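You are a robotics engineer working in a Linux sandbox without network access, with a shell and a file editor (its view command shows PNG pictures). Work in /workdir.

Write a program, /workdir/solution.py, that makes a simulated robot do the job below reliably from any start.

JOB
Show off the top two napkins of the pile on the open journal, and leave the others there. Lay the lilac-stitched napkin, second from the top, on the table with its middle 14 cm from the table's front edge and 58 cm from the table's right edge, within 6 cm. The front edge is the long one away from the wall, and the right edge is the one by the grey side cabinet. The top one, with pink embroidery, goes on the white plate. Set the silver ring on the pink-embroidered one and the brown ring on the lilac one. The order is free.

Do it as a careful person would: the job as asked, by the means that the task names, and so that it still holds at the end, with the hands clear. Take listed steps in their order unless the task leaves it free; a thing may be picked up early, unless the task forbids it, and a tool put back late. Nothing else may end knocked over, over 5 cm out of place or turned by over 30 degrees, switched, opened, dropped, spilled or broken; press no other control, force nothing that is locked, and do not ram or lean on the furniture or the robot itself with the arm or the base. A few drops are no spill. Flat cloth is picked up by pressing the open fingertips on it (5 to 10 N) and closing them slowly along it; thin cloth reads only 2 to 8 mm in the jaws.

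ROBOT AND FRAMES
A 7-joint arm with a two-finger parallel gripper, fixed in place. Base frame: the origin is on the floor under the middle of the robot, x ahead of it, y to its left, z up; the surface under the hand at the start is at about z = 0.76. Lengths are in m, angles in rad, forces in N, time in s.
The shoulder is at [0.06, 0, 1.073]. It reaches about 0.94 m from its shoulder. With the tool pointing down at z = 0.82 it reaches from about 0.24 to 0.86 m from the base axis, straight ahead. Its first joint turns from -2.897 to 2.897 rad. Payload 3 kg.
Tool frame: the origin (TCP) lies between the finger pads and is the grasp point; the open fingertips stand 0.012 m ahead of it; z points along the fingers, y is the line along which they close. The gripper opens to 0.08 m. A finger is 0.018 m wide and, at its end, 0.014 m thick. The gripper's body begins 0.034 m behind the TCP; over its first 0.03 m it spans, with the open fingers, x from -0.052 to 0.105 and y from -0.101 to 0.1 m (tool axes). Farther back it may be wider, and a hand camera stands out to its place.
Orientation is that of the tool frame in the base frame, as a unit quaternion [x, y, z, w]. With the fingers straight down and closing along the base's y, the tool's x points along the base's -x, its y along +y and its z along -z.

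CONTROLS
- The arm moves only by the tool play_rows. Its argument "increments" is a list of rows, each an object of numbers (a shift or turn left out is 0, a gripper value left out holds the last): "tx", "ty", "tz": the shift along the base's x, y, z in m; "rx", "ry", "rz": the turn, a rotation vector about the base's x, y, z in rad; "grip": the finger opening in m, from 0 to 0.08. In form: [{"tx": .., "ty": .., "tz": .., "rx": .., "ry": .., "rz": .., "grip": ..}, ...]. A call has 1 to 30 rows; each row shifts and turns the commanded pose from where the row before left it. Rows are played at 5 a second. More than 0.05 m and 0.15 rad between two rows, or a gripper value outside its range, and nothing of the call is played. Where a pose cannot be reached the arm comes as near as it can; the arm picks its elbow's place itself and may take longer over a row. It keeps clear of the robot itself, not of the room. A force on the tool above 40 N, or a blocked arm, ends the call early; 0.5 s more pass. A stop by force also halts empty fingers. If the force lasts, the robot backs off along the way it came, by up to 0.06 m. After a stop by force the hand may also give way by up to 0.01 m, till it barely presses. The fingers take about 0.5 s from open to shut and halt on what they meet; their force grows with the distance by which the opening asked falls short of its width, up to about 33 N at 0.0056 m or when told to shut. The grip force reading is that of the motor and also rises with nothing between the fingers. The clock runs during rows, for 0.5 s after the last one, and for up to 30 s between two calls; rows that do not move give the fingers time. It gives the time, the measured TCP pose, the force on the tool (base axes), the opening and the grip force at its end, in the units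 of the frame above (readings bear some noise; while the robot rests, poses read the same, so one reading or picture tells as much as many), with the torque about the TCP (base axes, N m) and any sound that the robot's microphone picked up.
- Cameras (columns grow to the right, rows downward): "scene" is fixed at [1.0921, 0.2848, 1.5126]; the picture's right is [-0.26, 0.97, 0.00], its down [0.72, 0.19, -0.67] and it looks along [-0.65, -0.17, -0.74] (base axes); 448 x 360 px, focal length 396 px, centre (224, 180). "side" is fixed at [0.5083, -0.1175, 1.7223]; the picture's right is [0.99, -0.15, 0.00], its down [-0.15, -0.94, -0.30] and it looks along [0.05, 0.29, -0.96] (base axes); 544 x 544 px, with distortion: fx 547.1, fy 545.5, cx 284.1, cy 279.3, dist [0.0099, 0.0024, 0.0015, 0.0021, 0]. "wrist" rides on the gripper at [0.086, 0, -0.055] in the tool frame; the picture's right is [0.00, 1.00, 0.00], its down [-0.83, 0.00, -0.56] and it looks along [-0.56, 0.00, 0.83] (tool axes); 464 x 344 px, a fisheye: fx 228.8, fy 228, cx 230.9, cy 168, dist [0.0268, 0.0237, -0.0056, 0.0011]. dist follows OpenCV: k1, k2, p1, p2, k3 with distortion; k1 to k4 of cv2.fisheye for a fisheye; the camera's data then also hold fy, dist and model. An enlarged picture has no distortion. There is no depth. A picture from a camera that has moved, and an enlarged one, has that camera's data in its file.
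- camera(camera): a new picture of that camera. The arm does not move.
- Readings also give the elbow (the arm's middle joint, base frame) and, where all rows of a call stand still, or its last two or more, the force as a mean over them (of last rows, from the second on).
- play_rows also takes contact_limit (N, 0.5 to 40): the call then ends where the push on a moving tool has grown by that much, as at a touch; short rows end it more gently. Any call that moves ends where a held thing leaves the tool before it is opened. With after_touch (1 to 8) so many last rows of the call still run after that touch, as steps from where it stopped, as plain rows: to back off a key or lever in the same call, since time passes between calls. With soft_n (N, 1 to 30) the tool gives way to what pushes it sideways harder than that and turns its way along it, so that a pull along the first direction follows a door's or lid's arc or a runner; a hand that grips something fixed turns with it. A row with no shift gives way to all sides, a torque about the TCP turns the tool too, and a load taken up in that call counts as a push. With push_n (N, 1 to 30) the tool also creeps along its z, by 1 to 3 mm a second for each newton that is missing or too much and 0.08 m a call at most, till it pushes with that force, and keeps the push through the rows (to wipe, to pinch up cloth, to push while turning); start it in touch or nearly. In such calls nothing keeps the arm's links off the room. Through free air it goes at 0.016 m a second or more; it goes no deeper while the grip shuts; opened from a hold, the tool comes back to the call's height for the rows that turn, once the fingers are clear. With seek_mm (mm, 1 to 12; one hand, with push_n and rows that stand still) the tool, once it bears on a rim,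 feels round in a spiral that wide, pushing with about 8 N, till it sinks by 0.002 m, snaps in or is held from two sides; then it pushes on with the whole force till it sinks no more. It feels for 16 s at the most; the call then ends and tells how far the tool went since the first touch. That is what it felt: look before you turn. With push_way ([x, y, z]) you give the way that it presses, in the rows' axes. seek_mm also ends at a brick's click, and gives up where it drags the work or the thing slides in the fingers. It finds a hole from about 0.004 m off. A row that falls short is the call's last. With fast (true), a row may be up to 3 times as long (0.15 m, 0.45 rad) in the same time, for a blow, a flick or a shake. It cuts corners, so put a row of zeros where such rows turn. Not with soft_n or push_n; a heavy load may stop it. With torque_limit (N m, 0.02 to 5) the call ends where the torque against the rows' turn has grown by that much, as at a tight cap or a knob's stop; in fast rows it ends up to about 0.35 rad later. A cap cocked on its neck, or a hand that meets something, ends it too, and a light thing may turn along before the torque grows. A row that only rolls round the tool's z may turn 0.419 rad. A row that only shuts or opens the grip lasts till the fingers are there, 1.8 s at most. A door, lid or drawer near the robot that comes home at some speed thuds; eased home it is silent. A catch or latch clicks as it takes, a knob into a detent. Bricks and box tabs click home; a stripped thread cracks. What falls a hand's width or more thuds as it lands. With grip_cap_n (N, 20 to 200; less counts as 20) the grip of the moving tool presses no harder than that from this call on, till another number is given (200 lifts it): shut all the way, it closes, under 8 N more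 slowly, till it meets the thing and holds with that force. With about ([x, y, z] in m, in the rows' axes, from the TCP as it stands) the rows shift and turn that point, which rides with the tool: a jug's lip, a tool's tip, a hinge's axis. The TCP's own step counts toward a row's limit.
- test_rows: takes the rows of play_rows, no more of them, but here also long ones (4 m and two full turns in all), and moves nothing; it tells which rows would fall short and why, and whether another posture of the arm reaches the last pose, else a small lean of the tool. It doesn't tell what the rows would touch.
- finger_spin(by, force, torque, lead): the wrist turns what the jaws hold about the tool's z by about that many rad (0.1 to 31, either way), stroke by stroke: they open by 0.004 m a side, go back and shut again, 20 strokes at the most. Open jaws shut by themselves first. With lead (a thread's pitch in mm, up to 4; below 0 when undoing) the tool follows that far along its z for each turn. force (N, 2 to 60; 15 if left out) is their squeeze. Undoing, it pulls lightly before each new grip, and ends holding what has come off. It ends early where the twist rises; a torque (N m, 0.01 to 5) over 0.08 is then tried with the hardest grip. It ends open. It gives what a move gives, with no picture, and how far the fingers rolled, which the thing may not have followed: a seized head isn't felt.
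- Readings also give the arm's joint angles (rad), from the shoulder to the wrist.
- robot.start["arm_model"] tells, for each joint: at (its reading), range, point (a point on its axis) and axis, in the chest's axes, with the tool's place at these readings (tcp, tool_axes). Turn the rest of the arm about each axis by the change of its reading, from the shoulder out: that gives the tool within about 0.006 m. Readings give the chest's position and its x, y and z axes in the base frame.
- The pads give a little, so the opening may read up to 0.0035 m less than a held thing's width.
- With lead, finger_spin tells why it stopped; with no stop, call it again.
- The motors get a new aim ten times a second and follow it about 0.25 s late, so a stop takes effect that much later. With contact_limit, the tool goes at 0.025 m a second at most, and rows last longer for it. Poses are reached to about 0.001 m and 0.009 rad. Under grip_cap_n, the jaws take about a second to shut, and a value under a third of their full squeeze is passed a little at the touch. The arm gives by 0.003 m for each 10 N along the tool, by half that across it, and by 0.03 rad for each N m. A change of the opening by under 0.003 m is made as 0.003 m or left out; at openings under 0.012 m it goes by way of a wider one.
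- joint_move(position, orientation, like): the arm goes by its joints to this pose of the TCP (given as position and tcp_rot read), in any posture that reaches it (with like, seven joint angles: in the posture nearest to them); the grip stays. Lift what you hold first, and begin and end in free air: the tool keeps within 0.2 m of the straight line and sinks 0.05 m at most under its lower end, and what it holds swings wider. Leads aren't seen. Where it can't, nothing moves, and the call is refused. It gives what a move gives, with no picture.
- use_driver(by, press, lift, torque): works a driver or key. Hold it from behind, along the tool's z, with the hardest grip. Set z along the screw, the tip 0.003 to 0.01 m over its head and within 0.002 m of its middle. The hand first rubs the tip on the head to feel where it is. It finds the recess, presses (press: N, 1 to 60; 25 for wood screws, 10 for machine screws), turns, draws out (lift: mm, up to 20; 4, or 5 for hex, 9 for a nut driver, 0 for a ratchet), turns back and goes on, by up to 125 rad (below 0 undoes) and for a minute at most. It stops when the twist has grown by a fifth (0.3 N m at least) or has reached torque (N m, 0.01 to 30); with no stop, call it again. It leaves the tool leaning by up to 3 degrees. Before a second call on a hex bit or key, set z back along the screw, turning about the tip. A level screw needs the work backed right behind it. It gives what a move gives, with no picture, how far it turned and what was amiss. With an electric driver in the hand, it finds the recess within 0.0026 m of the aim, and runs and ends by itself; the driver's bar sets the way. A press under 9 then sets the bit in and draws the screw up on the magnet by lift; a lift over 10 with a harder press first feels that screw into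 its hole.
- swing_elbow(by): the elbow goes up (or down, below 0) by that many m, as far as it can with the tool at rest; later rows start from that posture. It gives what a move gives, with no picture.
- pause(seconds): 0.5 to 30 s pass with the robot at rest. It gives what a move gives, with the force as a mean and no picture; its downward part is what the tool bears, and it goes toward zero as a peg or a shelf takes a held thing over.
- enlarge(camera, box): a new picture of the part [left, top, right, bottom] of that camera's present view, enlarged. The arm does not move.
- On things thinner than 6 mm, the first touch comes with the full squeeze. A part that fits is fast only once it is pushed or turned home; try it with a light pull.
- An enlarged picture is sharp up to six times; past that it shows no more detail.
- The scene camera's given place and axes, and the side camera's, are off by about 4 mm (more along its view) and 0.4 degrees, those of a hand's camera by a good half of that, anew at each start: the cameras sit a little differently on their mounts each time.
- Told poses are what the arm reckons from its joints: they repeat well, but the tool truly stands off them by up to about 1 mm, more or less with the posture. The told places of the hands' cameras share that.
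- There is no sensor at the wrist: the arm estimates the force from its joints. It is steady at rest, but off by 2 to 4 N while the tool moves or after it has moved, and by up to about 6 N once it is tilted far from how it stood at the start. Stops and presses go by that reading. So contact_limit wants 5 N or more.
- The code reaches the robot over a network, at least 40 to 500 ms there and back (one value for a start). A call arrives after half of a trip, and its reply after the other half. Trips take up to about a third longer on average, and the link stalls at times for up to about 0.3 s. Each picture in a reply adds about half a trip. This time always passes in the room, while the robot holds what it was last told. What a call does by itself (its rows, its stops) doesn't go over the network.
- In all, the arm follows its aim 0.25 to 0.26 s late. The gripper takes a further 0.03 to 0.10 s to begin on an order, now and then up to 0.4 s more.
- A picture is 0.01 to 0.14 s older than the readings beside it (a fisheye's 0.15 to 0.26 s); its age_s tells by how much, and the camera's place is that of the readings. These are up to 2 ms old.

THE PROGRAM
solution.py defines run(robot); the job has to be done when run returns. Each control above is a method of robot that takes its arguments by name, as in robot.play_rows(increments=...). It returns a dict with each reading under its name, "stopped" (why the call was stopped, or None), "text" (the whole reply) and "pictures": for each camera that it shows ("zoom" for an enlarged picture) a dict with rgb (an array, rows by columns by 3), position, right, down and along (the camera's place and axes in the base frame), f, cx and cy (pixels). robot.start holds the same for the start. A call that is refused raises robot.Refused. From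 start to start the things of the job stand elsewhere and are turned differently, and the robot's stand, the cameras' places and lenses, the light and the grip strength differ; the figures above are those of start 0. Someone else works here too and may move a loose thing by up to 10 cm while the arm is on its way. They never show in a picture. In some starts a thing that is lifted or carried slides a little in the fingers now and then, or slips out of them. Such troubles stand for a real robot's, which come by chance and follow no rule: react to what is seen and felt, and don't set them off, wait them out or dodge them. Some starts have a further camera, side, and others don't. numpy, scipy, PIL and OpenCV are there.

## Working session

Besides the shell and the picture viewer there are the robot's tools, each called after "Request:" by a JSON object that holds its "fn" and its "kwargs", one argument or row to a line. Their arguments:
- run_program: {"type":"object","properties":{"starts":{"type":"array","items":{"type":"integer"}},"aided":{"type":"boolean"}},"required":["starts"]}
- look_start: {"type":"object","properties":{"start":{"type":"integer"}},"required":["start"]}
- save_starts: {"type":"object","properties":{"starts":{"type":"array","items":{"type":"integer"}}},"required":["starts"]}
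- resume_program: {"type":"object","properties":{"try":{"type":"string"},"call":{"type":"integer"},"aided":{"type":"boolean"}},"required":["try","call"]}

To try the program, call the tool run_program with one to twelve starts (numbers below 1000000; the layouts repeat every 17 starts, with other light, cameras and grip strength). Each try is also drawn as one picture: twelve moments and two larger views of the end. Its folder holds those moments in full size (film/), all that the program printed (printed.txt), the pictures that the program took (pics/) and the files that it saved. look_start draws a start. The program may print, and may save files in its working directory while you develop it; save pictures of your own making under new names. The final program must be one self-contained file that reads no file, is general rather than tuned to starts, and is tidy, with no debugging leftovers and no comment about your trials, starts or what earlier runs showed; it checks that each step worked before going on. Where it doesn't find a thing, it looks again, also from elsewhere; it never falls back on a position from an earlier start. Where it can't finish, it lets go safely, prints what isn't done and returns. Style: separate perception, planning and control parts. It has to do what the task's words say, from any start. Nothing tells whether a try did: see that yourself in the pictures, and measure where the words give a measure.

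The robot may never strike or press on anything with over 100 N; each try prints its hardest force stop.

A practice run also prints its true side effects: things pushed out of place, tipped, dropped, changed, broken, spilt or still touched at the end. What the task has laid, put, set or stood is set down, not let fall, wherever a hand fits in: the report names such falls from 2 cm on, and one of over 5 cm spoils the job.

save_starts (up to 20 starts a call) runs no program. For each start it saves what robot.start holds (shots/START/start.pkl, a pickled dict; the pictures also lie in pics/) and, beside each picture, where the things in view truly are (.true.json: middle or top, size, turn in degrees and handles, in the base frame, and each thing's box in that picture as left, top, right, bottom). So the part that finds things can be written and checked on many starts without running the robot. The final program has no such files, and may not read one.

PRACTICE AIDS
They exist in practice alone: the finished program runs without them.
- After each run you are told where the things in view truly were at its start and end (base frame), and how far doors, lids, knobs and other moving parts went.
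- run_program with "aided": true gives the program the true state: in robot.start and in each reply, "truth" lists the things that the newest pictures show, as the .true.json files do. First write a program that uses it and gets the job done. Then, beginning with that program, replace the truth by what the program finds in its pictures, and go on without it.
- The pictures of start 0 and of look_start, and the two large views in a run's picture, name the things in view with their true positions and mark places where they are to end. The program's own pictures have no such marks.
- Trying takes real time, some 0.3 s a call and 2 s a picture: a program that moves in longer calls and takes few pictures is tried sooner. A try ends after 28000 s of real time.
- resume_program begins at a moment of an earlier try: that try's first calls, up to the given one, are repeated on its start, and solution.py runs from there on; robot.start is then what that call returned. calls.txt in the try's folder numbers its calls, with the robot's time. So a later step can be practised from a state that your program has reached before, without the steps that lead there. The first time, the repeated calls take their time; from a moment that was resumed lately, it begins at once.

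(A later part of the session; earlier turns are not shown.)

```bash
cd /workdir; wc -l dev/p_*.py; cat dev/p_head.py dev/p_per.py
```

```text
  128 dev/p_ctl.py
   11 dev/p_dev.py
   40 dev/p_head.py
  282 dev/p_job.py
  301 dev/p_per.py
  154 dev/p_plan.py
  916 total
"""Lay the pink napkin on the plate and the lilac one on the table, and set a ring on each.

Everything is found with the wrist camera. The file has four parts: perception (pictures to
places), planning (places to grasps and paths), control (paths to robot calls) and the job.
Lengths are in m and angles in rad, in the base frame.
"""
from dataclasses import dataclass, replace

import cv2
import numpy as np
from scipy import ndimage
from scipy.spatial.transform import Rotation, Slerp

TABLE_Z = 0.76
PAGE_Z = TABLE_Z + 0.023
PLATE_RADIUS, PLATE_HEIGHT = 0.0965, 0.017
RING_RADIUS, RING_HEIGHT = 0.023, 0.028
NAPKIN_SIDE = 0.122
LILAC_FROM_FRONT, LILAC_FROM_RIGHT = 0.14, 0.58

SHOULDER = np.array([0.06, 0.0])
REACH = 0.82


def unit(angle):
    return np.array([np.cos(angle), np.sin(angle)])


def heading(vector):
    return float(np.arctan2(vector[1], vector[0]))


def distance(a, b):
    return float(np.hypot(a[0] - b[0], a[1] - b[1]))


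def wrap(angle, period=2 * np.pi):
    return (angle + period / 2) % period - period / 2


# ------------------------------------------------------------------------------- perception

def in_camera(picture, points):
    """Points in the camera's axes, and as angles off its axis (to the right, downward)."""
    local = (points - picture["position"]) @ np.array([picture[k] for k in ("right", "down", "along")]).T
    radial = np.linalg.norm(local[..., :2], axis=-1, keepdims=True) + 1e-9
    return local, local[..., :2] / radial * np.arctan2(radial, local[..., 2:])


def project(picture, points):
    """Pixel (column, row) of points in a wrist picture or an enlarged one."""
    local, angles = in_camera(picture, points)
    if picture.get("model") == "fisheye":
        square = np.sum(angles ** 2, axis=-1, keepdims=True)
        plane = angles * np.polyval([*picture["dist"][::-1], 1.0], square)
    else:
        plane = local[..., :2] / np.maximum(local[..., 2:], 1e-6)
    return plane * [picture["f"], picture.get("fy", picture["f"])] + [picture["cx"], picture["cy"]]


def clear_of_hand(picture, points):
    """Whether the wrist camera sees these points past the open fingers and the gripper's body."""
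    right, down = np.moveaxis(in_camera(picture, points)[1], -1, 0)
    return (np.hypot(right, down) < 1.02) & ((down < 0.21) | ((np.abs(right) < 0.27) & (down < 0.6)))


class TopView:
    """A square of the level plane at height z, redrawn from a picture as seen from above.

    The first index of its layers runs along x, the second along y.
    Colours are logarithms, so that their differences depend neither on exposure nor on colour cast.
    """

    def __init__(self, picture, centre, half, step, z):
        self.centre, self.step = np.asarray(centre, float), step
        self.middle = round(half / step)
        self.xy = self.centre + step * (np.moveaxis(np.indices((2 * self.middle + 1,) * 2), 0, -1) - self.middle)
        points = np.dstack([self.xy, np.full(self.xy.shape[:2], z)])
        pixels = project(picture, points).astype(np.float32)
        size = np.array(picture["rgb"].shape[1::-1])
        self.seen = clear_of_hand(picture, points) & np.all((pixels > 0) & (pixels < size - 1), axis=-1)
        rgb = cv2.remap(picture["rgb"].astype(np.float32), pixels, None, cv2.INTER_LINEAR)
        self.colour = np.log(rgb + 4)
        self.light = np.log(rgb.mean(axis=2) + 4)
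        self.warmth = self.colour[..., 0] - self.colour[..., 2]

    def sample(self, layer, xy):
        index = (np.asarray(xy) - self.centre) / self.step + self.middle
        return ndimage.map_coordinates(layer.astype(np.float32), np.moveaxis(index, -1, 0), order=1)

    def within(self, xy, radius):
        return np.linalg.norm(self.xy - xy, axis=-1) < radius

    def blur(self, layer, sigma):
        return cv2.GaussianBlur(layer.astype(np.float32), (0, 0), sigma / self.step)

    def disc(self, radius):
        size = 2 * round(radius / self.step) + 1
        return cv2.getStructuringElement(cv2.MORPH_ELLIPSE, (size, size))

    def slopes(self, sigma, weak):
        """Direction of rising light: unit vectors, shorter where it rises by under `weak` per m."""
        slope = np.array(np.gradient(self.blur(self.light, sigma), self.step))
        inner = cv2.erode(self.seen.astype(np.uint8), self.disc(2 * sigma + self.step))
        return (slope * inner / np.hypot(np.linalg.norm(slope, axis=0), weak)).astype(np.float32)

    def peaks(self, layer, least, spacing):
        """(value, xy) of the layer's local maxima over `least`, the highest first."""
        layer, found = layer.copy(), []
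        while layer.max() > least:
            index = np.unravel_index(layer.argmax(), layer.shape)
            found.append((float(layer[index]), self.xy[index]))
            layer[self.within(self.xy[index], spacing)] = least
        return found


def circle(radius):
    """Points on a circle about the origin."""
    return radius * unit(np.linspace(0, 2 * np.pi, 180, endpoint=False)).T


def edges_from(corner, diagonal, start, end):
    """Points on the two edges that leave a square's corner, and the inward direction at each."""
    run = np.linspace(start, end, 40)[:, None]
    one, other = unit(diagonal - np.pi / 4), unit(diagonal + np.pi / 4)
    return corner + np.vstack([run * one, run * other]), np.repeat([other, one], len(run), axis=0)


def outline_match(view, slopes, points, directions):
    """For each cell, how well (-1 to 1) the light rises in these directions at these points about it."""
    cells = np.round(points / view.step).astype(int)
    reach = np.abs(cells).max()
    kernels = np.zeros((2 * reach + 1, 2 * reach + 1, 2), np.float32)
    np.add.at(kernels, tuple((cells + reach).T), directions / len(points))
    return sum(cv2.filter2D(slopes[k], -1, kernels[..., k], borderType=cv2.BORDER_CONSTANT) for k in range(2))


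@dataclass
class Table:
    corner: np.ndarray  # where the front edge and the right edge meet
    turn: float         # the direction from the front edge toward the wall

    def point(self, from_front, from_right):
        return self.corner + from_front * unit(self.turn) + from_right * unit(self.turn + np.pi / 2)

    def edge_distances(self, xy):
        """How far inside the front edge and the right edge points lie."""
        return (xy - self.corner) @ unit(self.turn), (xy - self.corner) @ unit(self.turn + np.pi / 2)

    def holds(self, xy):
        """Whether points lie on the table and within the arm's reach."""
        from_front, from_right = self.edge_distances(xy)
        return (from_front > 0) & (from_right > 0) & (np.linalg.norm(xy - SHOULDER, axis=-1) < REACH)


def find_table(pictures):
    """The table's front and right edges, as the lines where the lighter, warmer floor begins."""
    views = [TopView(picture, SHOULDER, 0.9, 0.005, TABLE_Z) for picture in pictures]
    ahead, aside = np.arange(0.05, 0.85, 0.005), np.arange(-0.8, 0.8, 0.005)

    def turned(layer, turn):
        grid = ahead[:, None, None] * unit(turn) + aside[None, :, None] * unit(turn + np.pi / 2)
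        return views[0].sample(layer, SHOULDER + grid)

    def drop(layer):
        return layer[:-4] - layer[4:]

    def front_edge(turn):
        clarity = np.minimum(drop(turned(warmth, turn)), drop(turned(light, turn))) / 0.2
        length = np.convolve(np.nansum(np.clip(clarity, 0, 1), axis=1) * 0.005, [0.25, 0.5, 0.25], "same")
        return length.max(), length.argmax() + 2, turn

    warmth = np.fmax.reduce([np.where(v.seen, v.blur(v.warmth, 0.004), np.nan) for v in views])
    light = np.fmax.reduce([np.where(v.seen, v.light, np.nan) for v in views])
    turn = max(front_edge(t) for t in np.radians(np.arange(-100, 100, 2.0)))[2]
    length, row, turn = max(front_edge(turn + t) for t in np.radians(np.arange(-2, 2, 0.25)))
    if length < 0.4:
        return None
    layer = turned(warmth, turn)
    on_edge = layer[row - 2] - layer[row + 2] > 0.12
    between = np.median((layer[row - 2] + layer[row + 2])[on_edge]) / 2
    strip = layer[row + 4:row + 50]
    floor_run = np.cumsum(np.mean(strip > between, axis=0) - 0.12 * np.mean(np.isfinite(strip), axis=0))
    if floor_run.max() < 5:
        return None
    corner = SHOULDER + ahead[row] * unit(turn) + aside[floor_run.argmax()] * unit(turn + np.pi / 2)
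    return Table(corner, turn)


def find_plate(picture, near, half):
    """(score, middle) of the light disc of the plate's size, or None."""
    step = 0.001 if half < 0.2 else 0.003
    view = TopView(picture, near, half + PLATE_RADIUS, step, TABLE_Z + PLATE_HEIGHT)
    match = outline_match(view, view.slopes(0.003, 40), circle(PLATE_RADIUS), circle(-1))
    found = view.peaks(match, 0.5, PLATE_RADIUS)
    return found[0] if found else None


@dataclass
class Ring:
    score: float
    xy: np.ndarray
    kind: str  # "silver", "brown", or None where the colour is unclear


def find_rings(picture, near, half, foot):
    """Upright rings, the clearest first, found by their round rims and their shaded insides.

    A rim is lighter than the table and darker than a napkin, so its edges count either way round.
    """
    step, sigma, least = (0.0006, 0.0007, 0.42) if half < 0.2 else (0.0015, 0.001, 0.52)
    view = TopView(picture, near, half + RING_RADIUS, step, foot + RING_HEIGHT)
    slopes = view.slopes(sigma, 25)
    doubled = (slopes[0] + 1j * slopes[1]) ** 2
    rim = np.vstack([circle(RING_RADIUS - inset) for inset in (0.0, 0.003, 0.004)])
    across = unit(2 * np.arctan2(rim[:, 1], rim[:, 0])).T
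    rings = []
    for score, xy in view.peaks(outline_match(view, [doubled.real, doubled.imag], rim, across), least, 0.035):
        outside = xy + circle(RING_RADIUS + 0.012)
        shade, shine, warmth = (
            np.median(view.sample(layer, xy + circle(RING_RADIUS - inset)) - view.sample(layer, outside))
            for layer, inset in ((view.light, 0.012), (view.light, 0.0015), (view.warmth, 0.0015)))
        if shade < -0.2:
            kind = "brown" if warmth > 0.12 else "silver" if abs(warmth + 0.03) < 0.11 and shine > -0.6 else None
            rings.append(Ring(score, xy, kind))
            note("   circle", round(score, 2), xy.round(3), kind, np.round([shade, shine, warmth], 2))  # DEV
    return rings


def find_white_patches(pictures, table):
    """Places on the table where something white and of a napkin's size lies, the lightest first."""
    patches = []
    for picture in pictures:
        view = TopView(picture, SHOULDER, REACH + 0.05, 0.004, PAGE_Z)
        on_table = view.seen & table.holds(view.xy)
        if on_table.mean() > 0.02:
            light = np.where(view.seen, view.light - np.percentile(view.light[on_table], 25), 0)
            patches += view.peaks(cv2.erode(light, view.disc(0.03)) * on_table, 0.6, 0.12)
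    places = []
    for _, xy in sorted(patches, key=lambda patch: -patch[0]):
        if all(distance(xy, place) > 0.12 for place in places):
            places.append(xy)
    return places


STITCH_HUES = {"pink": 0.3, "lilac": 1.25, "blue": 2.3, "green": -2.2, "yellow": -1.2}
LEAST_STITCH_AREA = {"pink": 150e-6, "lilac": 55e-6, "blue": 55e-6, "green": 55e-6, "yellow": 55e-6}


class ClothView(TopView):
    """A close top view of white cloth, with the places of the stitches of each colour."""

    def __init__(self, picture, centre, z):
        super().__init__(picture, centre, 0.17, 0.0008, z)
        self.white = cv2.erode(self.blur(self.light, 0.002) * self.seen, self.disc(0.008)).max()
        plain = cv2.medianBlur(np.uint8(np.exp(self.colour) - 3.5), 21)
        contrast = self.blur(self.colour, 0.0008) - self.blur(np.log(plain + 4.0), 0.003)
        red, green, blue = np.moveaxis(contrast, -1, 0)
        tint = (red - green) + 1j * (blue - green)
        on_white = self.seen & (self.blur(self.light, 0.003) > self.white - 0.3)
        on_white = cv2.erode(np.uint8(on_white), self.disc(0.004)) > 0
        grain = np.median(np.abs(tint[on_white])) if on_white.any() else 0.0
        tinted = on_white & (np.abs(tint) > max(0.022, 4 * grain)) & (contrast.mean(axis=2) < -0.01)
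        self.stitches = {colour: self.xy[tinted & (np.abs(wrap(np.angle(tint) - hue)) < 0.42)]
                         for colour, hue in STITCH_HUES.items()}

    def embroidery(self, colour):
        """The middle of the densest embroidery of this colour, or None where there is too little."""
        points = self.stitches[colour]
        seeds = points[::max(1, len(points) // 60)]
        cluster = max((points[np.linalg.norm(points - seed, axis=1) < 0.06] for seed in seeds), key=len, default=[])
        if len(cluster) * self.step ** 2 < LEAST_STITCH_AREA[colour]:
            return None
        return cluster.mean(axis=0)


@dataclass
class Napkin:
    middle: np.ndarray
    piled: bool                # whether it lies on the other napkins
    corner: np.ndarray = None  # in the pile: its corner that has the least cloth beside it


def find_napkin(view, colour):
    embroidery = view.embroidery(colour)
    if embroidery is None:
        return None
    others = [view.embroidery(other) for other in ("yellow", "green")]
    if any(other is not None and distance(other, embroidery) < 0.17 for other in others):
        return find_piled_napkin(view, embroidery)
    return find_lone_napkin(view, embroidery)


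def find_lone_napkin(view, inside):
    """The white patch at `inside`: against the dark table, or failing that against the plate or the page."""
    light = view.blur(view.light, 0.001) * view.seen
    for darker in (0.7, 0.21):
        white = cv2.morphologyEx(np.uint8(light > view.white - darker), cv2.MORPH_CLOSE, view.disc(0.003))
        labels = ndimage.label(cv2.morphologyEx(np.uint8(ndimage.binary_fill_holes(white)), cv2.MORPH_OPEN,
                                                view.disc(0.007)))[0]
        near = labels[view.within(inside, 0.03) & (labels > 0)]
        if len(near) == 0:
            return None
        outline = cv2.moments(cv2.convexHull(np.float32(view.xy[labels == np.bincount(near).argmax()] * 1000)))
        if outline["m00"] * 1e-6 < 1.5 * NAPKIN_SIDE ** 2:
            break
    note("   patch", darker, round(outline["m00"] * 1e-6 / NAPKIN_SIDE ** 2, 2))  # DEV
    return Napkin(np.array([outline["m10"], outline["m01"]]) / outline["m00"] / 1000, piled=False)


def find_piled_napkin(view, embroidery):
    """The top napkin, as the square about its embroidery whose edges all show against their shadows."""
    slopes, near = view.slopes(0.0015, 8), view.within(embroidery, 0.06)
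    half_diagonal = NAPKIN_SIDE / np.sqrt(2)

    def fit(turn):
        diagonals = turn + np.pi / 2 * np.arange(4)
        corners = -half_diagonal * unit(diagonals).T
        halves = [edges_from(*pair, 0.004, NAPKIN_SIDE / 2) for pair in zip(corners, diagonals)]
        match = outline_match(view, slopes, *map(np.vstack, zip(*halves))) * near
        middle = view.xy.reshape(-1, 2)[match.argmax()]
        return match.max(), turn, middle, middle + corners

    turn = max(map(fit, np.radians(np.arange(0, 90, 3.0))), key=lambda f: f[0])[1]
    score, turn, middle, corners = max(map(fit, turn + np.radians(np.arange(-2, 2.1, 0.5))), key=lambda f: f[0])
    offsets = view.xy - middle
    outside = np.abs(offsets @ np.array([unit(turn + np.pi / 4), unit(turn - np.pi / 4)]).T).max(axis=-1)
    beside = view.seen & (outside > NAPKIN_SIDE / 2 + 0.005)
    cloth = np.clip((view.light - view.white + 0.25) / 0.15, 0, 1)
    crowding = [np.mean(np.where(view.seen, cloth * beside, 1)[view.within(c, 0.05)]) for c in corners]
    note("square", round(float(score), 2), np.round(crowding, 2))  # DEV
    return Napkin(middle, piled=True, corner=corners[np.argmin(crowding)])


def find_corner(picture, near, diagonal):
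    """Exactly where a napkin's corner lies on the page, given the direction of its diagonal, or None."""
    view = TopView(picture, near, 0.06, 0.0004, PAGE_Z + 0.002)
    match = outline_match(view, view.slopes(0.0008, 60), *edges_from(np.zeros(2), diagonal, 0.004, 0.03))
    found = view.peaks(match * view.within(near, 0.015), 0.3, 0.03)
    note("corner", found and round(found[0][0], 2))  # DEV
    return found[0][1] if found else None
```

```bash
cd /workdir; cat dev/p_plan.py dev/p_ctl.py dev/p_dev.py dev/build.py
```

```text
# --------------------------------------------------------------------------------- planning

FINGERTIP = 0.012          # how far the fingertips stand ahead of the TCP
FULL_OPENING = 0.08
CORNER_BITE = 0.019        # a small bite holds all layers of a napkin and misses the one below
CORNER_OPENING = 0.06      # both fingertips land on the page, one on each side of the corner
MIDDLE_OPENING = 0.07
NAPKIN_CARRY_Z = PAGE_Z + 0.18
RING_GRIP_HEIGHT = 0.019   # of the TCP over the ring's foot


@dataclass
class Pose:
    xy: np.ndarray
    z: float
    yaw: float          # the direction in which the wrist camera looks
    pitch: float = 0.0  # above 0 the fingers lean toward the camera's side


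@dataclass
class Pinch:
    pose: Pose
    opening: float
    body: float  # how far ahead of the fingers, along the yaw, the napkin's middle lies


def azimuth(xy):
    return heading(xy - SHOULDER)


def within_wrist_range(yaw, xy):
    """The same yaw, counted so that it lies in the range that the last joint has at this place."""
    return azimuth(xy) + 0.9 + wrap(yaw - azimuth(xy) - 0.9)


def lean_limits(xy):
    """The least and the most lean of the fingers toward the base with which the arm reaches xy."""
    radius = distance(xy, SHOULDER)
    return (0.325 - radius) / 0.21, (0.78 - radius) / 0.21


def missing_lean(xy, lean):
    return float(np.clip(lean, *lean_limits(xy)) - lean)


def reachable_attitude(xy, rotation):
    """The rotation, leaned just enough for the arm to reach xy."""
    outward = unit(azimuth(xy))
    lean = -np.arcsin(rotation.apply([0, 0, 1])[:2] @ outward)
    return Rotation.from_rotvec(np.array([-outward[1], outward[0], 0]) * missing_lean(xy, lean)) * rotation


def path(position, rotation, goal, step, around_base):
    """Shifts and turns, one for each row, that lead from a measured pose to `goal`."""
    start_yaw = within_wrist_range(heading(rotation.apply([-1, 0, 0])), position[:2])
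    start_tilt = Rotation.from_euler("z", -start_yaw) * rotation
    tilt = Slerp([0, 1], Rotation.concatenate([start_tilt, Rotation.from_euler("y", np.pi + goal.pitch)]))
    ends = np.array([[*position, start_yaw], [*goal.xy, goal.z, within_wrist_range(goal.yaw, goal.xy)]])
    if around_base:
        ends[:, :2] = [[distance(xy, SHOULDER), azimuth(xy)] for xy in ends[:, :2]]
    count = max(1, int(np.linalg.norm([*goal.xy, goal.z] - position) / step))
    while True:
        places, attitudes = [position], [rotation]
        for share in np.arange(1, count + 1) / count:
            a, b, z, yaw = ends[0] + share * (ends[1] - ends[0])
            xy = SHOULDER + a * unit(b) if around_base else np.array([a, b])
            places.append([*xy, z])
            attitudes.append(reachable_attitude(xy, Rotation.from_euler("z", yaw) * tilt(share)))
        shifts = np.diff(places, axis=0)
        turns = np.array([(b * a.inv()).as_rotvec() for a, b in zip(attitudes, attitudes[1:])])
        if np.linalg.norm(shifts, axis=1).max() <= step and np.linalg.norm(turns, axis=1).max() <= 0.14:
            return np.hstack([shifts, turns])
        count += 1


def survey_pose(direction, radius):
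    return Pose(SHOULDER + radius * unit(direction), 1.18, direction, 0.2)


def look_pose(xy, z=0.95, turn=0.0):
    """A pose from which the wrist camera sees the surroundings of xy from above."""
    radius = np.clip(distance(xy, SHOULDER), 0.28, 0.74)
    return Pose(SHOULDER + radius * unit(azimuth(xy)), z, azimuth(xy) + turn, 0.1)


def corner_pinch(corner, diagonal):
    """A pinch across the tip of a napkin's corner."""
    pose = Pose(corner + CORNER_BITE * unit(diagonal), PAGE_Z + FINGERTIP, diagonal)
    return Pinch(pose, CORNER_OPENING, NAPKIN_SIDE / np.sqrt(2) - CORNER_BITE)


def middle_pinch(middle, surface):
    """A wide pinch, which gathers all layers of a napkin that lies alone."""
    return Pinch(Pose(middle, surface + FINGERTIP, azimuth(middle)), MIDDLE_OPENING, 0.0)


def lay_poses(target, surface, pinch):
    """Hover, first touch of the hanging cloth and release: the hand draws the napkin out flat."""
    def awkwardness(yaw):
        return 20 * abs(missing_lean(target - pinch.body * unit(yaw), 0)) + yaw - azimuth(target)

    yaw = min(azimuth(target) + np.arange(0, np.pi, 0.1), key=awkwardness)
    end = target - 0.9 * pinch.body * unit(yaw)
    start = end + 1.65 * pinch.body * unit(yaw)
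    return [Pose(start, NAPKIN_CARRY_Z, yaw), Pose(start, TABLE_Z + 0.15, yaw),
            Pose(end, TABLE_Z + 0.045, yaw), Pose(end, surface + FINGERTIP + 0.003, yaw)]


@dataclass
class Obstacle:
    xy: np.ndarray
    radius: float
    top: float


def clearance(points, obstacles):
    return min((distance(xy, o.xy) - o.radius for xy in points for o in obstacles), default=1.0)


def ring_pitch(*places):
    """One pitch for a whole carry, so that the ring arrives upright."""
    return max(abs(missing_lean(xy, 0)) for xy in places)


def ring_yaw(xy, pitch, obstacles):
    """The yaw at which the hand reaches xy at this pitch and the open fingers have most room."""
    def cost(turn):
        across = 0.047 * unit(azimuth(xy) + turn + np.pi / 2)
        room = min(0.035, clearance([xy + across, xy - across], obstacles))
        return abs(missing_lean(xy, pitch * np.cos(turn))) - room + 0.003 * abs(turn)

    return azimuth(xy) + min(np.radians(np.arange(-90, 181, 10)), key=cost)


def ring_carry_height(start, goal, obstacles):
    """The least height of a carried ring's foot that clears everything on the straight way."""
    way = np.linspace(start, goal, 20)
    return max([TABLE_Z + 0.025] + [o.top + 0.012 for o in obstacles if clearance(way, [o]) < 0.07])


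def lilac_target(table, plate):
    """The place asked for, shifted within its tolerance where the plate crowds it."""
    goal = table.point(LILAC_FROM_FRONT, LILAC_FROM_RIGHT)
    overlap = PLATE_RADIUS + NAPKIN_SIDE / np.sqrt(2) + 0.01 - distance(goal, plate)
    return goal + np.clip(overlap, 0, 0.035) * unit(heading(goal - plate))


def parking_place(table, ring, obstacles):
    """The nearest free place for a ring along the table's front."""
    places = [table.point(u, v) for u in np.arange(0.08, 0.21, 0.02) for v in np.arange(0.1, 1.1, 0.02)]
    free = [xy for xy in places if 0.34 < distance(xy, SHOULDER) < 0.72 and clearance([xy], obstacles) > 0.08]
    return min(free, key=lambda xy: distance(xy, ring), default=None)


# ---------------------------------------------------------------------------------- control

CLEAR_Z = TABLE_Z + 0.13


class Arm:
    def __init__(self, robot):
        self.robot, self.reading = robot, robot.start

    @property
    def position(self):
        return np.array(self.reading["position"])

    @property
    def rotation(self):
        return Rotation.from_quat(self.reading["tcp_rot"])

    def holds_cloth(self):
        return 0.0007 < self.reading["finger_gap"] < 0.02

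    def holds_ring(self):
        return abs(self.reading["finger_gap"] - 2 * RING_RADIUS) < 0.008

    def play(self, rows, **options):
        """Play any number of rows, and tell whether they ran to their end."""
        for first in range(0, len(rows), 30):
            self.reading = self.robot.play_rows(increments=rows[first:first + 30], **options)
            trace(self.reading)  # DEV
            if self.reading["stopped"]:
                return False
        return True

    def follow(self, steps, grip=None, **options):
        rows = [dict(zip(("tx", "ty", "tz", "rx", "ry", "rz"), map(float, step))) for step in steps]
        if grip is not None:
            rows[0]["grip"] = grip
        return self.play(rows, **options)

    def move(self, pose, step=0.045, around_base=False, **options):
        """Go to a pose, and tell whether the hand got there."""
        steps = path(self.position, self.rotation, pose, step, around_base)
        return self.follow(steps, **options) and np.linalg.norm([*pose.xy, pose.z] - self.position) < 0.008

    def move_vertically(self, z, step=0.045, **options):
        rise = z - self.position[2]
        count = int(abs(rise) / step) + 1
        return self.follow([[0, 0, rise / count]] * count, **options)

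    def feel_down(self, z, step=0.004, **options):
        """Go down to z, and tell whether the hand touched something on the way."""
        return not self.move_vertically(z, step, contact_limit=5, **options)

    def travel(self, pose):
        """Bring the empty hand to a pose, by a way above the things on the table."""
        if self.position[2] < CLEAR_Z - 0.01:
            self.move_vertically(CLEAR_Z)
        above = replace(pose, z=max(pose.z, CLEAR_Z))
        if not self.move(above, around_base=True, grip=FULL_OPENING):
            self.change_posture(above)
        if pose.z < above.z:
            self.move(pose, step=0.03)

    def change_posture(self, pose):
        """Reach a pose in free air by the joints, where the arm's present posture falls short."""
        attitude = reachable_attitude(pose.xy, Rotation.from_euler("ZY", [pose.yaw, np.pi + pose.pitch]))
        self.move_vertically(max(self.position[2], CLEAR_Z + 0.1))
        self.reading = self.robot.joint_move(
            position=[*map(float, pose.xy), max(pose.z, CLEAR_Z + 0.1)], orientation=attitude.as_quat().tolist(),
            like=[azimuth(pose.xy), 0.0, 0.0, 2.0, 0.0, 1.2, wrap(azimuth(pose.xy) - pose.yaw + 0.9) - 0.9])
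        self.move(pose)

    def grip(self, opening):
        self.play([{"grip": opening}])

    def release(self, opening):
        """Open gently and rise clear."""
        openings = np.arange(opening, self.reading["finger_gap"], -0.007)[::-1]
        self.play([{"grip": float(width)} for width in openings] + [{}])
        self.move_vertically(self.position[2] + 0.04, step=0.02)

    def pinch(self, pinch):
        """Press the open fingertips down, close them slowly, and tell whether they hold cloth."""
        if not self.feel_down(pinch.pose.z - 0.012, grip=pinch.opening):
            return False
        closing = [{"grip": float(width)} for width in np.linspace(pinch.opening, 0, 13)[1:]]
        self.play([{}] * 4 + closing + [{}] * 2, push_n=6)
        self.grip(0.0)
        note("pinched", self.position.round(4), self.reading["finger_gap"], self.reading["finger_force"])  # DEV
        return self.holds_cloth()


class Camera:
    """The wrist camera, with the error of its mount taken out once that is known."""

    def __init__(self, robot, arm):
        self.robot, self.arm = robot, arm
        self.mount_error = None

    def corrected(self, picture):
        picture = {**picture, **{k: np.array(picture[k], float) for k in ("position", "right", "down", "along")}}
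        if self.mount_error is not None:
            picture["position"] += self.arm.rotation.apply(self.mount_error)
        return picture

    def picture(self):
        self.arm.play([{}])
        return self.corrected(self.robot.camera(camera="wrist")["pictures"]["wrist"])

    def enlarged(self, xy, z, radius):
        whole = self.picture()
        outline = xy + circle(radius)
        pixels = project(whole, np.c_[outline, np.full(len(outline), z)])
        size = np.array(whole["rgb"].shape[1::-1])
        low = np.clip(pixels.min(axis=0), 0, size - 60)
        high = np.clip(pixels.max(axis=0), low + 60, size)
        reply = self.robot.enlarge(camera="wrist", box=[int(v) for v in (*low, *high)])
        return self.corrected(reply["pictures"]["zoom"])

    def calibrate(self, sightings):
        """Take the mount's error from two (place, tool rotation) sightings of one point."""
        (first, first_rotation), (second, second_rotation) = sightings
        turned = (first_rotation.as_matrix() - second_rotation.as_matrix())[:2, :2]
        error = np.linalg.solve(turned, second - first)
        note("mount", (error * 1000).round(1))  # DEV
        if np.linalg.norm(error) < 0.01:
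            self.mount_error = np.append(error, 0.0)


LOG = []
def note(*a):
    LOG.append(f"{trace.t:6.1f} " + ' '.join(map(str, a)).replace('array', '').replace('np.float64', '')); open('log.txt', 'w').write('\n'.join(LOG) + '\n')
def trace(r):
    trace.t = r['time_s']
    t = [l for l in r['text'].split('\n') if 'reach' in l or 'stopped' in l]
    if t and 'as much as was asked' not in t[0]: note('   STOP', t[0][:200], r['position'], r['finger_gap'])
trace.t = 0
np.set_printoptions(precision=4, suppress=True)
import sys
s=''.join(open(f'/workdir/dev/p_{k}.py').read() for k in ('head','per','plan','ctl','job'))
if 'final' in sys.argv: s=''.join(l for l in s.splitlines(True) if not l.rstrip().endswith('# DEV'))
else:
    s+=open('/workdir/dev/p_dev.py').read()
    for a in sys.argv[1:]: s+='\n'+open(f'/workdir/dev/{a}').read()
open('/workdir/solution.py','w').write(s); compile(s,'solution.py','exec'); print(len(s.splitlines()),'lines')
```

```bash
cd /workdir; cat dev/p_job.py; cat dev/lib.py; cat dev/t4.py
```

```text
# -------------------------------------------------------------------------------------- job

ATTEMPTS = 6


class Unfinished(Exception):
    """A step that cannot be completed."""


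class Job:
    def __init__(self, robot):
        self.arm = Arm(robot)
        self.camera = Camera(robot, self.arm)
        self.table = self.plate = None
        self.white_patches = []
        self.rings = {}    # where each ring was last seen or let go
        self.napkins = {}  # likewise each napkin
        self.pile = None

    # Looking

    def survey(self):
        """Look over the table from high up, and from further places while something is missing."""
        directions = np.radians([-30, 10, 50, 90])
        if azimuth(self.arm.position[:2]) > directions.mean():
            directions = directions[::-1]
        rounds = [[survey_pose(d, 0.4) for d in directions],
                  [survey_pose(d, 0.6) for d in np.radians([110, 70, 30, -10, -50, -90])]]
        pictures = []
        for poses in rounds:
            for pose in poses:
                self.arm.travel(pose)
                pictures.append(self.camera.picture())
            self.table = self.table or find_table(pictures)
            if self.table and self.take_stock(pictures):
                return
        if not self.table:
            raise Unfinished("the table's edges were not found")

    def take_stock(self, pictures):
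        """Note where the survey's pictures show things, and tell whether they show them all."""
        def best(sightings):
            on_table = [s for s in sightings if s and self.table.holds(s[1])]
            return max(on_table, key=lambda s: s[0])[1] if on_table else None

        plate = best(find_plate(picture, SHOULDER, REACH) for picture in pictures)
        sightings = [find_rings(picture, SHOULDER, REACH) for picture in pictures]
        rings = {kind: best(s for seen in sightings for s in seen[kind]) for kind in ("silver", "brown")}
        self.rings.update({kind: xy for kind, xy in rings.items() if xy is not None})
        self.plate = self.plate if plate is None else plate
        self.white_patches = find_white_patches(pictures, self.table)
        note("stock", self.table, self.plate, self.rings)  # DEV
        return self.plate is not None and len(self.rings) == 2 and bool(self.white_patches)

    def search(self, name, last_place, detect):
        """Find a thing close up: where it was, from higher up and from the side, then after a survey."""
        for attempt in range(2):
            if attempt or last_place() is None:
                self.survey()
            near = last_place()
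            for z, turn in ((0.96, 0.0), (1.08, 0.0), (1.02, 1.5)) if near is not None else ():
                self.arm.travel(look_pose(near, z, turn))
                found = detect(self.camera.picture(), near)
                if found is not None:
                    return found
        raise Unfinished(f"the {name} was not found")

    def locate_plate(self):
        def detect(picture, near):
            found = find_plate(picture, near, 0.15)
            return found and found[1]

        self.plate = self.search("plate", lambda: self.plate, detect)

    def locate_ring(self, kind):
        self.rings[kind] = self.search(f"{kind} ring", lambda: self.rings.get(kind),
                                       lambda picture, near: self.ring_in(picture, near, kind))

    def ring_in(self, picture, near, kind):
        sightings = find_rings(picture, near, 0.15)[kind]
        note("ring", kind, [(round(s, 2), xy.round(3)) for s, xy in sightings])  # DEV
        return next((xy for _, xy in sightings if self.table.edge_distances(xy)[0] > 0), None)

    def cloth_view(self, xy):
        self.arm.travel(look_pose(xy))
        z = PAGE_Z + 0.005 if self.table.edge_distances(xy)[0] > 0.3 else TABLE_Z + 0.01
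        return ClothView(self.camera.enlarged(xy, z, 0.15), xy, z)

    def locate_napkin(self, colour):
        """Look for a napkin where it was and on the pile, then at everything white on the table."""
        def places():
            yield from (xy for xy in (self.napkins.get(colour), self.pile) if xy is not None)
            if colour in self.napkins:
                self.survey()
            yield from self.white_patches[:6]

        for xy in places():
            napkin = find_napkin(self.cloth_view(xy), colour)
            if napkin and distance(napkin.middle, xy) > 0.06:
                napkin = find_napkin(self.cloth_view(napkin.middle), colour)
            note("napkin", colour, xy.round(3), napkin)  # DEV
            if napkin:
                self.napkins[colour] = napkin.middle
                if napkin.piled:
                    self.pile = napkin.middle
                return napkin
        raise Unfinished(f"the {colour} napkin was not found")

    def sight_corner(self, corner, diagonal, yaw):
        """Measure a napkin's corner from almost straight above it."""
        self.arm.travel(Pose(corner + 0.055 * unit(yaw), CLEAR_Z, yaw))
        return find_corner(self.camera.enlarged(corner, PAGE_Z, 0.05), corner, diagonal)

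    def obstacles(self, *without):
        things = {kind: Obstacle(xy, RING_RADIUS, self.surface_at(xy) + RING_HEIGHT) for kind, xy in self.rings.items()}
        things.update({colour: Obstacle(xy, NAPKIN_SIDE / np.sqrt(2), self.surface_at(xy) + 0.02)
                       for colour, xy in self.napkins.items()})
        things["plate"] = Obstacle(self.plate, PLATE_RADIUS, TABLE_Z + PLATE_HEIGHT)
        return [thing for name, thing in things.items() if name not in without]

    def surface_at(self, xy):
        """About how high the table, the plate or the journal is at xy."""
        if distance(xy, self.plate) < PLATE_RADIUS:
            return TABLE_Z + 0.008
        if self.pile is not None and distance(xy, self.pile) < 0.15:
            return PAGE_Z
        return TABLE_Z

    # Napkins

    def pick_by_corner(self, napkin):
        """Pinch the top napkin of the pile by its free corner; None where that did not work."""
        corner, diagonal = napkin.corner, heading(napkin.middle - napkin.corner)
        sightings = []
        for turn in (np.pi / 2, 0.0) if self.camera.mount_error is None else (0.0,):
            corner = self.sight_corner(corner, diagonal, diagonal + turn)
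            if corner is None:
                return None
            sightings.append((corner, self.arm.rotation))
        if len(sightings) == 2:
            self.camera.calibrate(sightings)
        if len(sightings) == 2 and self.camera.mount_error is not None:
            corner = corner + self.arm.rotation.apply(self.camera.mount_error)[:2]
        pinch = corner_pinch(corner, diagonal)
        self.arm.move(replace(pinch.pose, z=pinch.pose.z + 0.025), step=0.03)
        seen = find_corner(self.camera.picture(), corner, diagonal)
        note("corner at", corner.round(4), "hover", seen if seen is None else ((seen - corner) * 1000).round(1))  # DEV
        if seen is None or distance(seen, corner) > 0.007:
            return None
        return pinch if self.arm.pinch(pinch) else None

    def pick_by_middle(self, napkin):
        pinch = middle_pinch(napkin.middle, self.surface_at(napkin.middle))
        self.arm.travel(replace(pinch.pose, z=pinch.pose.z + 0.04))
        return pinch if self.arm.pinch(pinch) else None

    def carry_napkin(self, colour, pinch):
        """Peel the pinched napkin up, take it to its place and lay it out; stop where it is lost."""
        def go(pose, **options):
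            return self.arm.move(pose, **options) and self.arm.holds_cloth()

        ahead = pinch.body * unit(pinch.pose.yaw)
        surface = TABLE_Z + (PLATE_HEIGHT if colour == "pink" else 0)
        if not (go(replace(pinch.pose, xy=pinch.pose.xy + 0.3 * ahead, z=pinch.pose.z + 0.07), step=0.015)
                and go(replace(pinch.pose, xy=pinch.pose.xy + 0.8 * ahead, z=NAPKIN_CARRY_Z), step=0.02)):
            return
        note("up", self.arm.reading["finger_gap"])  # DEV
        if not go(lay_poses(self.napkin_target(colour), surface, pinch)[0], step=0.035, around_base=True):
            return
        if colour == "pink":
            found = find_plate(self.camera.picture(), self.plate, 0.15)
            note("plate again", found, self.plate)  # DEV
            self.plate = found[1] if found else self.plate
        _, first_touch, drawn_out, low = lay_poses(self.napkin_target(colour), surface, pinch)
        if go(first_touch, step=0.02) and go(drawn_out, step=0.015):
            self.arm.feel_down(low.z)

    def napkin_target(self, colour):
        return self.plate if colour == "pink" else lilac_target(self.table, self.plate)

    def lies_in_place(self, colour, napkin):
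        if colour == "pink":
            if not napkin.piled:
                self.locate_plate()
            return not napkin.piled and distance(napkin.middle, self.plate) < 0.035
        goal = self.table.point(LILAC_FROM_FRONT, LILAC_FROM_RIGHT)
        return not napkin.piled and distance(napkin.middle, goal) < 0.045

    def lay_napkin(self, colour):
        for _ in range(ATTEMPTS):
            napkin = self.locate_napkin(colour)
            if self.lies_in_place(colour, napkin):
                return
            pinch = self.pick_by_corner(napkin) if napkin.piled else self.pick_by_middle(napkin)
            if pinch:
                self.carry_napkin(colour, pinch)
                self.napkins[colour] = self.arm.position[:2] + pinch.body * unit(heading(self.arm.rotation.apply([-1, 0, 0])))
            self.arm.release(0.05)
        raise Unfinished(f"the {colour} napkin is not in its place")

    # Rings

    def pick_ring(self, kind, pitch):
        """Grip a ring from above, following it where it has been moved; tell whether it is held."""
        foot = TABLE_Z
        for _ in range(3):
            xy = self.rings[kind]
            pose = Pose(xy, foot + RING_HEIGHT + FINGERTIP + 0.014, ring_yaw(xy, pitch, self.obstacles(kind)), pitch)
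            self.arm.travel(pose)
            seen = self.ring_in(self.camera.picture(), xy, kind)
            if seen is None:
                return False
            self.rings[kind] = seen
            if distance(seen, xy) < 0.008:
                break
        else:
            return False
        if self.arm.feel_down(foot + RING_GRIP_HEIGHT):
            return False
        self.arm.grip(0.0)
        note("ring gap", self.arm.reading["finger_gap"], self.arm.reading["finger_force"])  # DEV
        return self.arm.holds_ring()

    def move_ring(self, kind, goal):
        """Carry a ring low over the table and set it down at `goal`; tell whether it got there."""
        self.locate_ring(kind)
        pitch = ring_pitch(self.rings[kind], goal)
        if not self.pick_ring(kind, pitch):
            self.arm.release(FULL_OPENING)
            return False
        obstacles = self.obstacles(kind)
        z = ring_carry_height(self.rings[kind], goal, obstacles) + RING_GRIP_HEIGHT
        above = Pose(goal, z, ring_yaw(goal, pitch, [o for o in obstacles if distance(o.xy, goal) > o.radius]), pitch)
        arrived = self.arm.move_vertically(z, step=0.015) and self.arm.holds_ring() and self.arm.move(above, step=0.03)
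        if self.arm.holds_ring():
            self.arm.feel_down(TABLE_Z + RING_GRIP_HEIGHT - 0.004, step=0.0025)
        note("ring down", self.arm.position.round(4), self.arm.reading["finger_gap"], self.arm.reading["contact_force"])  # DEV
        arrived = arrived and self.arm.holds_ring()
        self.rings[kind] = self.arm.position[:2]
        self.arm.release(0.07)
        return arrived

    def set_ring(self, kind, colour):
        for _ in range(ATTEMPTS):
            if self.move_ring(kind, self.napkins[colour]):
                self.cloth_view(self.napkins[colour])
                return
        raise Unfinished(f"the {kind} ring is not on the {colour} napkin")

    def make_room_for_lilac(self):
        """Put any ring that stands where the lilac napkin goes to one side."""
        place = Obstacle(self.napkin_target("lilac"), NAPKIN_SIDE / np.sqrt(2), TABLE_Z)
        for _ in range(ATTEMPTS):
            self.arm.travel(look_pose(place.xy, 1.0))
            picture = self.camera.picture()
            seen = {kind: self.ring_in(picture, place.xy, kind) for kind in self.rings}
            seen = {kind: xy for kind, xy in seen.items() if xy is not None}
            self.rings.update(seen)
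            kind = next((kind for kind, xy in seen.items() if clearance([xy], [place]) < RING_RADIUS + 0.025), None)
            if kind is None:
                return
            aside = parking_place(self.table, self.rings[kind], self.obstacles(kind) + [place])
            if aside is not None:
                self.move_ring(kind, aside)
        raise Unfinished("a ring stands where the lilac napkin goes")


def run(robot):
    job = Job(robot)
    try:
        job.survey()
        job.lay_napkin("pink")
        job.set_ring("silver", "pink")
        job.make_room_for_lilac()
        job.lay_napkin("lilac")
        job.set_ring("brown", "lilac")
        job.cloth_view(job.pile)
    except (Unfinished, robot.Refused) as reason:
        print("Not done:", reason)
    job.arm.move_vertically(1.05)
import pickle, glob, json, sys
import numpy as np, cv2
from PIL import Image
sys.path.insert(0,'/workdir/dev')
def data():
    for f in sorted(glob.glob('/workdir/runs/008_start*/data.pkl')):
        s=int(f.split('start')[1].split('/')[0]); d=pickle.load(open(f,'rb'))
        T=pickle.load(open(f'/workdir/shots/{s%17}/start.pkl','rb'))
        yield s,d
def sheet(ims, cols, size=None, name='t'):
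    ims=[np.ascontiguousarray(np.clip(i,0,255).astype(np.uint8)) for i in ims]
    ims=[np.dstack([i]*3) if i.ndim==2 else i for i in ims]
    if size:
        ims=[cv2.resize(i,None,fx=size/max(i.shape[:2]),fy=size/max(i.shape[:2]),interpolation=cv2.INTER_AREA if size<max(i.shape[:2]) else cv2.INTER_CUBIC) for i in ims]
    h=max(i.shape[0] for i in ims); w=max(i.shape[1] for i in ims)
    M=np.zeros((h*((len(ims)+cols-1)//cols),w*cols,3),np.uint8)
    for j,i in enumerate(ims): M[j//cols*h:j//cols*h+i.shape[0], j%cols*w:j%cols*w+i.shape[1]]=i
    Image.fromarray(M).save(f'/workdir/pics/{name}.png')
def loadpic(png):
    j=json.load(open(png[:-4]+'.json')); j['rgb']=np.array(Image.open(png).convert('RGB')); return j
def pic(run, n):
    p=loadpic(glob.glob(f'/workdir/runs/{run}/pics/{n:03d}_*.png')[0])
    for k in('position','right','down','along'): p[k]=np.array(p[k])
    return p
def pics(run, kind='*'):
    return [int(f.split('/')[-1][:3]) for f in sorted(glob.glob(f'/workdir/runs/{run}/pics/*_{kind}.png'))]
from lib import *
note=lambda *a:print(*a,end=' | ')
exec(open('p_head.py').read()+open('p_per.py').read())
for r,ns,c,t in (('009_start0',(54,81),(.489,-.034),(.492,-.041)),('009_start1',(54,81),(.396,.027),(.403,.043)),('009_start11',(56,83),(.351,.013),(.352,.008)),('009_start110',(61,88),(.547,.051),(.549,.036))):
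  for n in ns:
    v=ClothView(pic(r,n),np.array(c),0.77); print(r,((find_napkin(v,'pink').middle-t)*1000).round()); find_rings(pic(r,n),np.array(c),.15,.768); print()
for r,n,t in (('009_start0',116,(.489,.381)),('009_start0',137,(.489,.381)),('009_start1',143,(.389,.433)),('009_start11',138,(.388,.426)),('009_start110',145,(.207,.399)),('009_start110',166,(.207,.399))):
    v=ClothView(pic(r,n),np.array(t),0.77); print(r,((find_napkin(v,'lilac').middle-t)*1000).round()); find_rings(pic(r,n),np.array(t),.15,.762); print()
note=lambda *a:0
for s,d in data():
    S=[p for t,p,_,_ in d['pics'] if t=='survey']; tb=find_table(S)
    R={k:np.array(t['centre'][:2]) for k,t in zip(('silver','brown'),[t for t in d['truth'] if 'ring' in t['name']])}
    out=[r for p in S for r in find_rings(p,SHOULDER,REACH,TABLE_Z) if tb.holds(r.xy)]+[r for t,p,_,_ in d['pics'] if t in('ring0z','ring1z','pilez','journalz') for r in find_rings(p,p['position'][:2]+.3*p['along'][:2],.15,TABLE_Z)]
    print(s,[(k,sum(r.kind==k and distance(r.xy,R[k])<.015 for r in out)) for k in R],'bad',[(r.kind,round(r.score,2),r.xy.round(2).tolist()) for r in out if r.kind and distance(r.xy,R[r.kind])>.015])
```

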